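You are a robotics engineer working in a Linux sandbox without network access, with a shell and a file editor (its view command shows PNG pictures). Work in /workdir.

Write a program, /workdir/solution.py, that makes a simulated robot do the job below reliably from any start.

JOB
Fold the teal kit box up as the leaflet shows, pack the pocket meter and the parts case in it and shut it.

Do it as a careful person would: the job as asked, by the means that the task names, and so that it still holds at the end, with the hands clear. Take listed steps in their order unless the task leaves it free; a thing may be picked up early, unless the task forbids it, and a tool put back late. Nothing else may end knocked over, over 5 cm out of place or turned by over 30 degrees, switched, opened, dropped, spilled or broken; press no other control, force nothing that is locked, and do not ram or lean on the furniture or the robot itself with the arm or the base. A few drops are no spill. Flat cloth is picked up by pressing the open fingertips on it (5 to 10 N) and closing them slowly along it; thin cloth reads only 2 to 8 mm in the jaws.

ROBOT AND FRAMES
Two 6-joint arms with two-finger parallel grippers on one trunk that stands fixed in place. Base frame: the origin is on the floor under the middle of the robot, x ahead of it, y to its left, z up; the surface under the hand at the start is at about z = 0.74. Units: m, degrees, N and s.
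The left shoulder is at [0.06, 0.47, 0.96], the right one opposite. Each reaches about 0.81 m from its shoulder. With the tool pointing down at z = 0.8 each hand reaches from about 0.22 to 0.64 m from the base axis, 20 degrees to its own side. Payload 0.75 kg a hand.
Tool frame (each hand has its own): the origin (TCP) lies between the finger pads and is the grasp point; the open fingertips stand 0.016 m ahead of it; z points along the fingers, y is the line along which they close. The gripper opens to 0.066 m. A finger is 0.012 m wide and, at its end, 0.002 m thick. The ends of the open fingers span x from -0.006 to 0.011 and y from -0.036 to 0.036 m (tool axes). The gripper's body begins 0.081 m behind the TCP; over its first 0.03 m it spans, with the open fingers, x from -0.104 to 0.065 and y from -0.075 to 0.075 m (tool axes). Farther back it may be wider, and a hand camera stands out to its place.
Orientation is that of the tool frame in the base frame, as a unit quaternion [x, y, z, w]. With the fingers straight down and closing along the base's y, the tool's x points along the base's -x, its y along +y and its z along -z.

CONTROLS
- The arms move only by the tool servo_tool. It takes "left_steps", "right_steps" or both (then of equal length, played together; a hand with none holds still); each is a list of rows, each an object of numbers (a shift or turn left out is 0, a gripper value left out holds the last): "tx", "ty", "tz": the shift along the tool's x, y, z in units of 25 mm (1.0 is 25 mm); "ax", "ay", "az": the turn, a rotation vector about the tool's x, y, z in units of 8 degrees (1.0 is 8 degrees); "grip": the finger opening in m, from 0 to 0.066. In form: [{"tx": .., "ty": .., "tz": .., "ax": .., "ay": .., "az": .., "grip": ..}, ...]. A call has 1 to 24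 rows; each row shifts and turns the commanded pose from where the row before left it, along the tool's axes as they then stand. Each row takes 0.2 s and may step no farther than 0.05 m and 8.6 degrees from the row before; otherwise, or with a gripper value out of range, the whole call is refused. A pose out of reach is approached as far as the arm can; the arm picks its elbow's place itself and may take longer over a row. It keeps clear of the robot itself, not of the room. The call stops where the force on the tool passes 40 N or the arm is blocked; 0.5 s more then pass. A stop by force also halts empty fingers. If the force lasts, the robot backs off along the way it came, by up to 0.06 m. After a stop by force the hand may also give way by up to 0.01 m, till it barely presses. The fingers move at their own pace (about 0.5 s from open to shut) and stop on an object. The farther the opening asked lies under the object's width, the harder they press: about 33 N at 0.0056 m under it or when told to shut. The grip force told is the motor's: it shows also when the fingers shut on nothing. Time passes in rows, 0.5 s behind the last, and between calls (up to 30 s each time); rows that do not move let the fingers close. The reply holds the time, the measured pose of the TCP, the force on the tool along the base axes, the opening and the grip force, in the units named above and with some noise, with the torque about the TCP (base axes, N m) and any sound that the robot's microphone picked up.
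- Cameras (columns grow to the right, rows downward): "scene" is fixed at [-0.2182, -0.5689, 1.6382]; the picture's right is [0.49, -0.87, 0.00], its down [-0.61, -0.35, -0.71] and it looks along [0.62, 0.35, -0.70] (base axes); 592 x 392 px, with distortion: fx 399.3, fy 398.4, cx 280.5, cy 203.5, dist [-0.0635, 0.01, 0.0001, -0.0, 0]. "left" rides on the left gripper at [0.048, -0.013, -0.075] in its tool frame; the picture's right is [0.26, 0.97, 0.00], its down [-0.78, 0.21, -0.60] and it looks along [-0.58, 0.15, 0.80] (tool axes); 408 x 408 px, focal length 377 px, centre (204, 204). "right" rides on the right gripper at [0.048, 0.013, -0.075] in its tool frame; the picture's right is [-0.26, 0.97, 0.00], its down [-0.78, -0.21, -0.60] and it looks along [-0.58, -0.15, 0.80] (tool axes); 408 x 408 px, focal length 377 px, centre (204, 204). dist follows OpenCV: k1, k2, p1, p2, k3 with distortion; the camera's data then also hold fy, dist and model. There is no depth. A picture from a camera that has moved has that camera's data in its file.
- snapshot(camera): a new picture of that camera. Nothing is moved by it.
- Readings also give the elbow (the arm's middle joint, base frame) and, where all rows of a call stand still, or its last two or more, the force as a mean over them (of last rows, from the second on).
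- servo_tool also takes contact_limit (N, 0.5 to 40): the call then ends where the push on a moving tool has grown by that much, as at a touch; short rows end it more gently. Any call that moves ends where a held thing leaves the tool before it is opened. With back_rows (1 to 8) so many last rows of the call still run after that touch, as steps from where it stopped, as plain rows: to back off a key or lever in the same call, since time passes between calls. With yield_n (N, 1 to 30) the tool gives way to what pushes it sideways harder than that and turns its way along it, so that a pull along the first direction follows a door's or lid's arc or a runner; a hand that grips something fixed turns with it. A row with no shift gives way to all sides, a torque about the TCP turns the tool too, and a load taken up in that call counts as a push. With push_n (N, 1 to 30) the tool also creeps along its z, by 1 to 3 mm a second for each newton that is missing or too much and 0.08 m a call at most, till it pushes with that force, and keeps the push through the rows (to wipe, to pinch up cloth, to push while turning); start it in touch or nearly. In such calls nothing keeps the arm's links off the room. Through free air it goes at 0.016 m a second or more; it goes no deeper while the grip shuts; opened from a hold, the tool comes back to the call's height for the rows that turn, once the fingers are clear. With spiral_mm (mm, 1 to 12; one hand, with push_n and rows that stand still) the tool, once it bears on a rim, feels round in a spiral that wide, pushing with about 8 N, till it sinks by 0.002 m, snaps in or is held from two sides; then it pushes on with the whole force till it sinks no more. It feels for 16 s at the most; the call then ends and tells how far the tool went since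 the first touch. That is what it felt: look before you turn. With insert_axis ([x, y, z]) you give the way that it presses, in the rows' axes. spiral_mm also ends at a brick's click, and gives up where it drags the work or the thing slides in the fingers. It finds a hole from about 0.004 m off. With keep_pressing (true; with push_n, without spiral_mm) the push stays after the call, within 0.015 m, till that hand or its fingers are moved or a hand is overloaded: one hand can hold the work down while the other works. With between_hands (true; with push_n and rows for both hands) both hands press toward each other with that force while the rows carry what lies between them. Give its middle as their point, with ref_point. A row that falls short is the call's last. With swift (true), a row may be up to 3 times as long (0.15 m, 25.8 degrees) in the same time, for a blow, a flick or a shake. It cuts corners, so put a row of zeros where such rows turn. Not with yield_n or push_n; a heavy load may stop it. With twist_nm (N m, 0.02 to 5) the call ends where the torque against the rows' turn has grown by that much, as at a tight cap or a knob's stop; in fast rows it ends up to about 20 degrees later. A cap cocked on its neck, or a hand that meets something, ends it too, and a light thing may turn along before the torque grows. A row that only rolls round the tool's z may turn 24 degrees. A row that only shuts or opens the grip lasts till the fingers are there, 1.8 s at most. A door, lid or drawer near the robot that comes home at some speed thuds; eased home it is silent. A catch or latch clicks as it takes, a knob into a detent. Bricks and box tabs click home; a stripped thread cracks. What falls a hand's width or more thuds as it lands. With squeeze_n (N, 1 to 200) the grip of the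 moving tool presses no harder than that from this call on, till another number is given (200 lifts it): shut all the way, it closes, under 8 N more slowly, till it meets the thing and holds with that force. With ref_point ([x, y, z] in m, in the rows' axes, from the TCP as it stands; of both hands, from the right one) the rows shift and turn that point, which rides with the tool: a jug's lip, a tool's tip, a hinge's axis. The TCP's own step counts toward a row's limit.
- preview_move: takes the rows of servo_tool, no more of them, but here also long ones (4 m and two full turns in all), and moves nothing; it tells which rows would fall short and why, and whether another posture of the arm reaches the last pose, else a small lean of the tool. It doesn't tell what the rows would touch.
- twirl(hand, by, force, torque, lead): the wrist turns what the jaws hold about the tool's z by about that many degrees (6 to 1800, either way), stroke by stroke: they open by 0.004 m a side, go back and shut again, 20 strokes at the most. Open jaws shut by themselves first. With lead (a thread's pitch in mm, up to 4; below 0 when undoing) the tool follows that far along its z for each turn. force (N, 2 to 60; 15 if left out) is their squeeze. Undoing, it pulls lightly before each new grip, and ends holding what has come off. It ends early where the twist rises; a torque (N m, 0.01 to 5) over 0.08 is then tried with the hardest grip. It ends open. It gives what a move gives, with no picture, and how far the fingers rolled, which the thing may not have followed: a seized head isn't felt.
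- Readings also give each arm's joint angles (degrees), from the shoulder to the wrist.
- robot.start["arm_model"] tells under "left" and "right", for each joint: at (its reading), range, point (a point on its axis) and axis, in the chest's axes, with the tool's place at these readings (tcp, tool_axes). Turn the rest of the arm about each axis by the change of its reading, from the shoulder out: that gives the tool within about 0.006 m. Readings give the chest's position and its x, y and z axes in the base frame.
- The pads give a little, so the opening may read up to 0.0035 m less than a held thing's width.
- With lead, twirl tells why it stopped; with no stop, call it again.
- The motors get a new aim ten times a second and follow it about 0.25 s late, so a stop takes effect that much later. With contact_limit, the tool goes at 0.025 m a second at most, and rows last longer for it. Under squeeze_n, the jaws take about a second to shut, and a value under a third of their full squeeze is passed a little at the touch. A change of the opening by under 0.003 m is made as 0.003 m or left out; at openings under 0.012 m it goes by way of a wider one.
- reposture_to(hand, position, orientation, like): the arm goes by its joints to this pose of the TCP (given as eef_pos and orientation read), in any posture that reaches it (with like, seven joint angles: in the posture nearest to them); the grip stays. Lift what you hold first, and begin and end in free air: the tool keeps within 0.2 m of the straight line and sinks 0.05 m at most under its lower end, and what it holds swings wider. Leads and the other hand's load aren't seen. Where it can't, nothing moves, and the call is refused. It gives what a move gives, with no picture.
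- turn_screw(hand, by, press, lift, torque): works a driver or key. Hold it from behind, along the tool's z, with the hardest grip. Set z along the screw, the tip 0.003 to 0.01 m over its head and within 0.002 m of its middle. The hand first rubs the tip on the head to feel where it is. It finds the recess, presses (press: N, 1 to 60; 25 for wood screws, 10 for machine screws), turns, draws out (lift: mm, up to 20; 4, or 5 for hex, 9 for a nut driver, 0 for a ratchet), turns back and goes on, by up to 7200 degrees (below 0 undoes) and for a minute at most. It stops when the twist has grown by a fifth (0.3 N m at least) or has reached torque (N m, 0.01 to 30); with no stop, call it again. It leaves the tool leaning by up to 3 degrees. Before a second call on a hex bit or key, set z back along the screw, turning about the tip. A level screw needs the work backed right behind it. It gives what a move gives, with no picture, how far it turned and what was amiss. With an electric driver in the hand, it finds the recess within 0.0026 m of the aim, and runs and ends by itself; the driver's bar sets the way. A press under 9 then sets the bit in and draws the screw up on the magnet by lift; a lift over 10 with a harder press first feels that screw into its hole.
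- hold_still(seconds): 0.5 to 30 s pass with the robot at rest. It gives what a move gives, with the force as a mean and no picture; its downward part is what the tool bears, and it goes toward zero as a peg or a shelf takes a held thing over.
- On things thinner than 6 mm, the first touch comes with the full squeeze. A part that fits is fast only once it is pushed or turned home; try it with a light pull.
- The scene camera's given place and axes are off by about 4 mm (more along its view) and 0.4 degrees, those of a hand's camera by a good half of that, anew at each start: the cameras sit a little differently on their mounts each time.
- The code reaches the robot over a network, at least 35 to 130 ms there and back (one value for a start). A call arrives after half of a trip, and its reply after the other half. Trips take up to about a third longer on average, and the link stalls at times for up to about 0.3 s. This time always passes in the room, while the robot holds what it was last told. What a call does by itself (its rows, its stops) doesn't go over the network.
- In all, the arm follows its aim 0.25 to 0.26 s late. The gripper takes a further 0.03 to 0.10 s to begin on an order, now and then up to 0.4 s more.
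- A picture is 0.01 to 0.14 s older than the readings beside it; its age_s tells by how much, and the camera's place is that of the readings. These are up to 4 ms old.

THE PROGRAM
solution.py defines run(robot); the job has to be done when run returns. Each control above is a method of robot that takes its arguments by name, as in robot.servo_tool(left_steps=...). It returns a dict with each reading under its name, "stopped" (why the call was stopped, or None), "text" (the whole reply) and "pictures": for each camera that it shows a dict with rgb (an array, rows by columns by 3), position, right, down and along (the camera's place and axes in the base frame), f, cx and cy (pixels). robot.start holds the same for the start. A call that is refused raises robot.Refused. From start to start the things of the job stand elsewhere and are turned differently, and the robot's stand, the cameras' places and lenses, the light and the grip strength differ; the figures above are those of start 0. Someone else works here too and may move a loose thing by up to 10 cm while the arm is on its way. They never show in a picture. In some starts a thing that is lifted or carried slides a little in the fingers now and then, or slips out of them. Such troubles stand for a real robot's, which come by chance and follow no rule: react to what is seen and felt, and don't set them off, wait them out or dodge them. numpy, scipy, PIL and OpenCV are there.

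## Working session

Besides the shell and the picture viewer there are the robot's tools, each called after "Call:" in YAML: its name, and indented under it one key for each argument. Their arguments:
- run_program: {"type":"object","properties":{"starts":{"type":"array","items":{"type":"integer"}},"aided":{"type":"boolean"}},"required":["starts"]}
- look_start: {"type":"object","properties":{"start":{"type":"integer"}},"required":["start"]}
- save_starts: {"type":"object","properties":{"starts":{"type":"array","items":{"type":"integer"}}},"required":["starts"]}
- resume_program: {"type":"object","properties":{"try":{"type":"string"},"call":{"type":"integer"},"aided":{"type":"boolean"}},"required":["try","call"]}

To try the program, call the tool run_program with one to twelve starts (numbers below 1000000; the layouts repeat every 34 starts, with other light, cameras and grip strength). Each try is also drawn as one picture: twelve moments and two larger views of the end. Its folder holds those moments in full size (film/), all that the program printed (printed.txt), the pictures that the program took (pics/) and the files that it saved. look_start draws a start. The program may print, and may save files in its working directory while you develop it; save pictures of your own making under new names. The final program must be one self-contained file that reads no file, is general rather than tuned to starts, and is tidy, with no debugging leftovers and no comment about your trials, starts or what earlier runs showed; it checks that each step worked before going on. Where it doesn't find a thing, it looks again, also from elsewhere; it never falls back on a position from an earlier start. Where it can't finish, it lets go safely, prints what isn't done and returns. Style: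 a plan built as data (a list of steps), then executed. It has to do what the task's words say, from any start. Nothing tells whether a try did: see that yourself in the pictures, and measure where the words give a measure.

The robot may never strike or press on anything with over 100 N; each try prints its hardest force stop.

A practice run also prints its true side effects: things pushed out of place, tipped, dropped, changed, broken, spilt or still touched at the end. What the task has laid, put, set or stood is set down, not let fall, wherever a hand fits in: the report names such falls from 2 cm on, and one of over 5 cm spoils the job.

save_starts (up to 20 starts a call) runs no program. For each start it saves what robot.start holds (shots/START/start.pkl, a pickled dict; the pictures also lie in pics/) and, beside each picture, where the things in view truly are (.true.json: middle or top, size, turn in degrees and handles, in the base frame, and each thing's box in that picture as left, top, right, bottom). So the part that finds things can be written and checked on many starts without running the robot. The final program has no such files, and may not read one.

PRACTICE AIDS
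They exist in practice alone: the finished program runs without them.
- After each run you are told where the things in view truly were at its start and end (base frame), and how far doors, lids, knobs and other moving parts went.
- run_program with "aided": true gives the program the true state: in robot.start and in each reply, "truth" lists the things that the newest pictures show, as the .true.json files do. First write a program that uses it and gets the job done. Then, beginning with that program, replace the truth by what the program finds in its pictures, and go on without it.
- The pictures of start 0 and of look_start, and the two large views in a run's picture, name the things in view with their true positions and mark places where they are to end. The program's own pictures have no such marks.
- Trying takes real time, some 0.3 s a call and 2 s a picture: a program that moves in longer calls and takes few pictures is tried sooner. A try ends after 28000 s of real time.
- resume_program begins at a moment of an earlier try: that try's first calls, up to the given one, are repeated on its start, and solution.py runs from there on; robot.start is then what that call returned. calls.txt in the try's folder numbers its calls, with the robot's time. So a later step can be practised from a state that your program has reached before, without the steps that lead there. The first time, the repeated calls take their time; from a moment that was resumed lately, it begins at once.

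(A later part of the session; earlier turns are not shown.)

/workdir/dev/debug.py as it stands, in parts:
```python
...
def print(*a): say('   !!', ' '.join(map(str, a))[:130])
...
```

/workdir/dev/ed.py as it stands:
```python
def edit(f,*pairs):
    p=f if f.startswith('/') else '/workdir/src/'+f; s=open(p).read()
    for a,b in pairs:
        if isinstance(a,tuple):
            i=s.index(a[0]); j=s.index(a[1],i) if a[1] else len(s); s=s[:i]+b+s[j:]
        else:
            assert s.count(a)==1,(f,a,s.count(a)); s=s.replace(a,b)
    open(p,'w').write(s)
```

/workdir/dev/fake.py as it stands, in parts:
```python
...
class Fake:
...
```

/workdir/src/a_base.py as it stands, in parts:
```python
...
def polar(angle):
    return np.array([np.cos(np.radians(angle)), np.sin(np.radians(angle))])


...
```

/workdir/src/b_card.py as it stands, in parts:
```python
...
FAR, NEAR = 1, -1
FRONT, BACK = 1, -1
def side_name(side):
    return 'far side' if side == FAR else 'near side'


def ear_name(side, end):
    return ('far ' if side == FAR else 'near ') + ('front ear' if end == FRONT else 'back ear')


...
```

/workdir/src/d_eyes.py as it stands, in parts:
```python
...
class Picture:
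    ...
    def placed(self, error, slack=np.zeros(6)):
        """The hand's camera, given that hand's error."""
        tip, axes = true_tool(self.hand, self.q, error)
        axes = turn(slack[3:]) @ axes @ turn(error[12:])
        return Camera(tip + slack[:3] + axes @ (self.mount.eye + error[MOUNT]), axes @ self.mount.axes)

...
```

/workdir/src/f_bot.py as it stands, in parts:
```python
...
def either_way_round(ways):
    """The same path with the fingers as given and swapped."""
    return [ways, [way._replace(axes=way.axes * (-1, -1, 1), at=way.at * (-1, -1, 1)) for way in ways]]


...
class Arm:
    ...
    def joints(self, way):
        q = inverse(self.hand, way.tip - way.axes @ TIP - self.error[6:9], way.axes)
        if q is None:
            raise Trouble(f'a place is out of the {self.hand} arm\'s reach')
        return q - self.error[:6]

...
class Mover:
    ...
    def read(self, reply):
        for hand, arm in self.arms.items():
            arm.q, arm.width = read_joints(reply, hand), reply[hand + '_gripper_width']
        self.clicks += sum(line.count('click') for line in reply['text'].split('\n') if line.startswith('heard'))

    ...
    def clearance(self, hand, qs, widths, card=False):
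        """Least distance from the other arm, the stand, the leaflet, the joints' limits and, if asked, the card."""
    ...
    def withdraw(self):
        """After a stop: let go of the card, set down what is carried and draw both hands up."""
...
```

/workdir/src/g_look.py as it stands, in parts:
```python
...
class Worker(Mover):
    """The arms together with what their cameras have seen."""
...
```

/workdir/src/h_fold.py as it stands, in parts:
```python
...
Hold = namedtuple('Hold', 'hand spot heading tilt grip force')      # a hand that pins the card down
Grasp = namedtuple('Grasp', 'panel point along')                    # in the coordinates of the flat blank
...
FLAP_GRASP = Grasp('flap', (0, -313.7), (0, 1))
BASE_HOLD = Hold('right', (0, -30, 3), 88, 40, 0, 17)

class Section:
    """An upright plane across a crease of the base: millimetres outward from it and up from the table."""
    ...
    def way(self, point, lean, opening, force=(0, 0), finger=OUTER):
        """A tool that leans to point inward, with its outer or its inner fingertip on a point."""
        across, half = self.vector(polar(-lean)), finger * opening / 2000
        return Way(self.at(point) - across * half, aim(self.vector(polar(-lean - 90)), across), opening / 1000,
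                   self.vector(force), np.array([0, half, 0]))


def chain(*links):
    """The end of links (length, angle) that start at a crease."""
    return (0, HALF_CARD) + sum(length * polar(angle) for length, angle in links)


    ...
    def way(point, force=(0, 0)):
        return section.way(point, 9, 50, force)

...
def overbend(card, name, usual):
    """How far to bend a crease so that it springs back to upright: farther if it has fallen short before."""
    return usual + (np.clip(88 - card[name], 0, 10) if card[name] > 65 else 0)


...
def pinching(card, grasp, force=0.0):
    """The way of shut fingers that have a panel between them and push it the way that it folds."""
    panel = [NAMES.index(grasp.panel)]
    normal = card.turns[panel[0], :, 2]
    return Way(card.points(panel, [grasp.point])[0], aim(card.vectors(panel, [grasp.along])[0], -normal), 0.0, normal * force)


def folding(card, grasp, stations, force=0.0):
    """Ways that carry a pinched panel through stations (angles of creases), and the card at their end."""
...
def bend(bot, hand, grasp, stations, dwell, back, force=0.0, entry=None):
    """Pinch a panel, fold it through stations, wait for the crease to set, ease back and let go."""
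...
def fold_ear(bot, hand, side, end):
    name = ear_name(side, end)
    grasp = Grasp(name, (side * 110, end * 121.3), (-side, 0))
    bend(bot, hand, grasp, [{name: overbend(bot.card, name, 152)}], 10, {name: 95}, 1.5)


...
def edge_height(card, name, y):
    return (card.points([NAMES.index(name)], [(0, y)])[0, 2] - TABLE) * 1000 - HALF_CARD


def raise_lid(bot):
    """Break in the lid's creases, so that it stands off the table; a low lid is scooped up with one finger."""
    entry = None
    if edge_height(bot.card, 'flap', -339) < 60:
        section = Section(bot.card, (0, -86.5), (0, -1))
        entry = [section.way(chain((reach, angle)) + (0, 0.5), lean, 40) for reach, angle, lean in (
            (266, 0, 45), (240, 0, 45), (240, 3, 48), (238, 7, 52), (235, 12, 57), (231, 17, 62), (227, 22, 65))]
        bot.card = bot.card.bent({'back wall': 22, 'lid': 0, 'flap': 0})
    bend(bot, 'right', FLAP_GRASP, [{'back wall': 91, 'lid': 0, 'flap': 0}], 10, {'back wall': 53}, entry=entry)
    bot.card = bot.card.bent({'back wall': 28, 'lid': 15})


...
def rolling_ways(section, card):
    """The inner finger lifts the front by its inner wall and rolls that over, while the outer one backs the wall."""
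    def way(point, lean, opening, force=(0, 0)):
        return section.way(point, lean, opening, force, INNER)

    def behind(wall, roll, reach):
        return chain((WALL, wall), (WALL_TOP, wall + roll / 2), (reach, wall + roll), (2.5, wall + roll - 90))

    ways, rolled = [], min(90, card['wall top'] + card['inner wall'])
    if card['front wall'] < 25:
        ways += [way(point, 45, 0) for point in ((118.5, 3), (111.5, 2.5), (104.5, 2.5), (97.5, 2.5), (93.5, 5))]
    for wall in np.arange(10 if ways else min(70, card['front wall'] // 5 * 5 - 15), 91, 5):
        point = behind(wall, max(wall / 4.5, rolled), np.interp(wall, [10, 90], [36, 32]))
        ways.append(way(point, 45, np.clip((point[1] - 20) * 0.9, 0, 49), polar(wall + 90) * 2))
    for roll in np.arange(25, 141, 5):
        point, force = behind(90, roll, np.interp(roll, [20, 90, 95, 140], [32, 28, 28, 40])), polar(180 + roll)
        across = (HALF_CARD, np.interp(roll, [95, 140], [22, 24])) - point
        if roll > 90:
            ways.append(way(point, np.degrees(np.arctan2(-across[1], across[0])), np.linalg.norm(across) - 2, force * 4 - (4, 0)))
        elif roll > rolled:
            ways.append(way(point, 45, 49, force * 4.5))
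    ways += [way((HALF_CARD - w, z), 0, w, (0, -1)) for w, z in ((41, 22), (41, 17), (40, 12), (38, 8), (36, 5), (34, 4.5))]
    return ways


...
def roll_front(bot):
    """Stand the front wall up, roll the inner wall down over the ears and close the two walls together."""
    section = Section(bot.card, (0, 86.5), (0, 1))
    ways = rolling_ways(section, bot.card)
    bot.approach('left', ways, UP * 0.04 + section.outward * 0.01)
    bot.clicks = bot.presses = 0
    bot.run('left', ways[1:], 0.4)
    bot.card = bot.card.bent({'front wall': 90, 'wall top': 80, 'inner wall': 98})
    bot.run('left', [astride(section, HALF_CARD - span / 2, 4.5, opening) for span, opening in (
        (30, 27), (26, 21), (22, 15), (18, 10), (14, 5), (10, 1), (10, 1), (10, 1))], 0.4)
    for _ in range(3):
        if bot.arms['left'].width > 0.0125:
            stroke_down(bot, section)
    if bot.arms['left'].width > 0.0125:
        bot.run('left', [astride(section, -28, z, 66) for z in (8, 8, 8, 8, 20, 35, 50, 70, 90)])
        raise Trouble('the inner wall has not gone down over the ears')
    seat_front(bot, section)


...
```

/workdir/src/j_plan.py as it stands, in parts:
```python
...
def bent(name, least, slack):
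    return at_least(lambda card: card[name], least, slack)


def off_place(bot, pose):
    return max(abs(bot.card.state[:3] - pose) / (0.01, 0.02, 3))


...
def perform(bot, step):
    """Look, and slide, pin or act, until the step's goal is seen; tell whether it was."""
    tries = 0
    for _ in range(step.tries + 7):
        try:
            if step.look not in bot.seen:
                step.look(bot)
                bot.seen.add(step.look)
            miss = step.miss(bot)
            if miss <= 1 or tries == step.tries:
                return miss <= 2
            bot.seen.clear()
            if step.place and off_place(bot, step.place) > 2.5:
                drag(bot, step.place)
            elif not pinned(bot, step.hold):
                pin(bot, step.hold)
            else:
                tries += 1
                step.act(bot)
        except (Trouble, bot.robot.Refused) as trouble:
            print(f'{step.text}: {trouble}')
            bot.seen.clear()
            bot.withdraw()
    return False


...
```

```bash
cd /workdir; cat > /tmp/e.py <<'P'
exec(open('/workdir/dev/ed.py').read())
edit('h_fold.py',
("BASE_HOLD = Hold('right', (0, -30, 3), 88, 40, 0, 17)", "BASE_HOLD = Hold('right', (0, -33, 3), -92, -40, 0, 17)             # with its slimmer side toward the left hand"),
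("""        ways += [way(point, 45, 0) for point in ((118.5, 3), (111.5, 2.5), (104.5, 2.5), (97.5, 2.5), (93.5, 5))]
""", """        z = np.clip(edge_height(card, 'inner wall', 189) - 7, 2.5, 8)
        ways += [way(point, 45, 0) for point in ((118.5, z + 0.5), (111.5, z), (104.5, z), (97.5, z), (93.5, z + 2.5))]
"""),
("    for _ in range(3):\n        if bot.arms['left'].width > 0.0125:", "    for _ in range(2):\n        if bot.arms['left'].width > 0.0125:"),
("""    entry = None
    if edge_height(bot.card, 'flap', -339) < 60:
        section = Section(bot.card, (0, -86.5), (0, -1))
        entry = [section.way(chain((reach, angle)) + (0, 0.5), lean, 40) for reach, angle, lean in (
            (266, 0, 45), (240, 0, 45), (240, 3, 48), (238, 7, 52), (235, 12, 57), (231, 17, 62), (227, 22, 65))]
""", """    entry, height = None, edge_height(bot.card, 'flap', -339)
    if height < 60:
        section, low = Section(bot.card, (0, -86.5), (0, -1)), np.clip(height / 4.4 - 2, 0, 1.4)
        entry = [section.way(chain((reach, angle)) + (0, 0.5), lean, 40) for reach, angle, lean in (
            (266, low, 45), (240, low, 45), (240, 3, 48), (238, 7, 52), (235, 12, 57), (231, 17, 62), (227, 22, 65))]
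"""),
)
P
python3 /tmp/e.py; for d in runs/056_start[023] runs/057_start[38]; do grep -A4 -E '^21 ' $d/out.txt | grep look | tail -1 | cut -c1-150;  grep -A3 -E '^22 ' $d/out.txt | grep look | head -1 | cut -c1-150; done
cat > /tmp/ear.py <<'P'
import sys
sys.argv=['x','0']
exec(open('/workdir/dev/fake.py').read().split('for k in map(int')[0])
robot=Fake(0); bot=Worker(robot); bot.calibrated=True; text=''
for hand,end in (('left',FRONT),('right',BACK)):
  for side in (FAR,NEAR):
    for sa,ea,dx,yaw in ((87,-12,0,0),(79,-12,0,0),(92,-30,0,0),(84,-12,0.02,6),(84,-12,-0.02,-6),(84,-12,0.02,-6),(84,-12,-0.02,6)):
        n=ear_name(side,end); card=bot.card.placed((0.372+dx,0.02,yaw)).bent({side_name(side):sa,n:ea}); bot.card=card; o=[]
        for skew in (0,12,-12,24,-24):
            g=Grasp(n,(side*110,end*121.3),-side*polar(skew*side*end)); ways=[pinching(card,g)]+folding(card,g,[{n:152}])[0]; best=(-99,)
            for w in either_way_round(ways):
                try: qs=np.array([bot.arms[hand].joints(x) for x in w])
                except Trouble: continue
                j=abs(np.diff(qs,axis=0)).max(); best=max(best,(round(bot.clearance(hand,qs,0.0)*1000)-100*(j>100),round(j)))
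            o.append(best)
        print(n,sa,ea,dx,yaw,o)
P
python3 /tmp/ear.py
```

```text
   look #277 149/156 0.7s pose [383 14] -0.8 err [5.8 -0.4] 0.2 fw=89 wt=90 iw=90 lid=2 fs=91 ffe=90 fbe=91/89 ns=91 nfe=92/90 nbe=91/88
   look #286 54/76 0.7s pose [383 14] 0.1 err [5.3 1.2] 0.1 fw=89 wt=90 iw=90 bw=17/34 lid=25/6 fs=92/90 ffe=90 fbe=91/89 ns=91 nfe=92/90 nbe=90
   look #305 175/184 0.7s pose [374 16] 0.6 err [3.4 2.9] 0.6 fw=87/90 wt=79/81 iw=95/98 lid=5 fs=91 ffe=89 fbe=90 ns=92/90 nfe=92/90 nbe=89/86
   look #286 162/170 0.7s pose [387 20] -1.1 err [3.7 -3.5] -0.1 fw=89 wt=79 iw=95/99 lid=5 fs=90 ffe=91 fbe=89 ns=90 nfe=92/90 nbe=91
   look #376 0.95 pose [372 18] -1.0 err [3.0 -3.2] -0.0 fw=88 wt=89/84 iw=90/95 lid=4 fs=90 ffe=90 fbe=91/89 ns=90 nfe=90 nbe=92/90
   look #378 0.98 pose [372 19] -1.1 err [3.3 -2.4] -0.1 fw=88 wt=89/84 iw=90/95 lid=5 fl=5/1 fs=90 ffe=90 fbe=91/89 ns=90 nfe=90 nbe=92/90
   look #338 0.95 pose [374 13] -1.0 err [4.5 -3.3] 0.0 fw=89 wt=91 iw=90 lid=2/5 fs=90 ffe=89 fbe=93/90 ns=89 nfe=93/90 nbe=95/92
   look #340 0.97 pose [375 13] -1.1 err [4.7 -2.8] -0.1 fw=89 wt=91 iw=90 lid=3 fs=91 ffe=89 fbe=92/90 ns=90 nfe=93/90 nbe=95/92
far front ear 87 -12 0 0 [(np.int64(14), 7), (np.int64(9), 10), (np.int64(13), 7), (np.int64(2), 16), (np.int64(-9), 7)]
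far front ear 79 -12 0 0 [(np.int64(6), 7), (np.int64(-1), 9), (np.int64(5), 7), (-99,), (-99,)]
far front ear 92 -30 0 0 [(np.int64(17), 7), (np.int64(13), 10), (np.int64(16), 7), (np.int64(-1), 20), (np.int64(3), 6)]
far front ear 84 -12 0.02 6 [(np.int64(10), 7), (np.int64(4), 9), (np.int64(6), 7), (-99,), (-99,)]
far front ear 84 -12 -0.02 -6 [(np.int64(12), 7), (np.int64(9), 9), (np.int64(11), 7), (np.int64(3), 14), (-99,)]
far front ear 84 -12 0.02 -6 [(np.int64(2), 7), (np.int64(-10), 12), (np.int64(-3), 7), (-99,), (-99,)]
far front ear 84 -12 -0.02 6 [(np.int64(17), 7), (np.int64(13), 10), (np.int64(17), 7), (np.int64(5), 16), (np.int64(5), 6)]
near front ear 87 -12 0 0 [(np.int64(5), 8), (np.int64(5), 11), (np.int64(1), 9), (np.int64(-8), 7), (np.int64(-5), 20)]
near front ear 79 -12 0 0 [(np.int64(-1), 8), (np.int64(-4), 14), (np.int64(-10), 9), (np.int64(-17), 89), (np.int64(-10), 14)]
near front ear 92 -30 0 0 [(np.int64(-7), 7), (np.int64(-5), 11), (np.int64(-9), 9), (np.int64(-10), 27), (np.int64(-9), 17)]
near front ear 84 -12 0.02 6 [(np.int64(-3), 7), (np.int64(-3), 12), (np.int64(2), 9), (np.int64(-13), 28), (np.int64(-7), 16)]
near front ear 84 -12 -0.02 -6 [(np.int64(6), 8), (np.int64(1), 12), (np.int64(1), 9), (np.int64(-9), 10), (np.int64(-10), 27)]
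near front ear 84 -12 0.02 -6 [(np.int64(12), 8), (np.int64(4), 11), (np.int64(6), 9), (np.int64(-5), 6), (np.int64(-8), 24)]
near front ear 84 -12 -0.02 6 [(np.int64(2), 7), (np.int64(-1), 13), (np.int64(-7), 9), (np.int64(-16), 73), (np.int64(-11), 13)]
far back ear 87 -12 0 0 [(np.int64(5), 7), (-99,), (np.int64(5), 7), (-99,), (-99,)]
far back ear 79 -12 0 0 [(-99,), (-99,), (-99,), (-99,), (-99,)]
far back ear 92 -30 0 0 [(np.int64(9), 7), (np.int64(2), 10), (np.int64(9), 7), (-99,), (-99,)]
far back ear 84 -12 0.02 6 [(-99,), (-99,), (-99,), (-99,), (-99,)]
far back ear 84 -12 -0.02 -6 [(np.int64(10), 7), (np.int64(2), 9), (np.int64(11), 7), (-99,), (-99,)]
far back ear 84 -12 0.02 -6 [(np.int64(-6), 7), (-99,), (np.int64(-1), 7), (-99,), (-99,)]
far back ear 84 -12 -0.02 6 [(np.int64(0), 7), (-99,), (np.int64(-1), 7), (-99,), (-99,)]
near back ear 87 -12 0 0 [(np.int64(3), 7), (np.int64(9), 11), (np.int64(0), 9), (np.int64(-7), 14), (np.int64(-2), 16)]
near back ear 79 -12 0 0 [(np.int64(0), 8), (np.int64(-3), 13), (np.int64(-10), 9), (np.int64(-15), 64), (np.int64(-10), 14)]
near back ear 92 -30 0 0 [(np.int64(-11), 7), (np.int64(-10), 11), (np.int64(-11), 8), (np.int64(-10), 25), (np.int64(-11), 15)]
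near back ear 84 -12 0.02 6 [(np.int64(9), 8), (np.int64(8), 11), (np.int64(5), 9), (np.int64(-5), 7), (np.int64(-3), 19)]
near back ear 84 -12 -0.02 -6 [(np.int64(3), 7), (np.int64(0), 12), (np.int64(-7), 9), (np.int64(-11), 39), (np.int64(-12), 12)]
near back ear 84 -12 0.02 -6 [(np.int64(-2), 7), (np.int64(-4), 11), (np.int64(3), 9), (np.int64(-10), 28), (np.int64(-8), 14)]
near back ear 84 -12 -0.02 6 [(np.int64(4), 8), (np.int64(5), 12), (np.int64(0), 9), (np.int64(-9), 8), (np.int64(-5), 20)]
```

```bash
cd /workdir; cat > /tmp/e.py <<'P'
exec(open('/workdir/dev/ed.py').read())
edit('h_fold.py',
("""    name = ear_name(side, end)
    grasp = Grasp(name, (side * 110, end * 121.3), (-side, 0))
    bend(bot, hand, grasp, [{name: overbend(bot.card, name, 152)}], 10, {name: 95}, 1.5)
""", """    name, wall, seen = ear_name(side, end), side_name(side), bot.card[side_name(side)]
    grasp = Grasp(name, (side * 110, end * 121.3), (-side, 0))
    bot.card = bot.card.bent({wall: max(seen, 89 + side)})          # the pinch draws the wall upright
    bend(bot, hand, grasp, [{name: overbend(bot.card, name, 152)}], 10, {name: 95}, 1.5)
    bot.card = bot.card.bent({wall: seen})
"""))
edit('j_plan.py',
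("    tries = 0\n", "    tries, leeway = 0, 2.5\n"),
("off_place(bot, step.place) > 2.5:", "off_place(bot, step.place) > leeway:"),
("""            bot.seen.clear()
            bot.withdraw()
""", """            bot.seen.clear()
            bot.withdraw()
            leeway = 1.2
"""))
P
python3 /tmp/e.py; rm dev/opt.txt; ./mk; python3 dev/fake.py 28 0 2>&1 | tail
```

```text
1867 solution.py
== start 0
    3 put the pocket meter out of the way [ 0.44  0.3  27.  ] [0.52 0.38 0.  ] 0
      24 fold in the near wing tight right -8 (-8, 'joint', (47, -6, 147, 80, 10, 11)) ['fold_wing', 'bend', 'run'] [ 0.316 -0.192  0.861]
   time 931 calls 287
```

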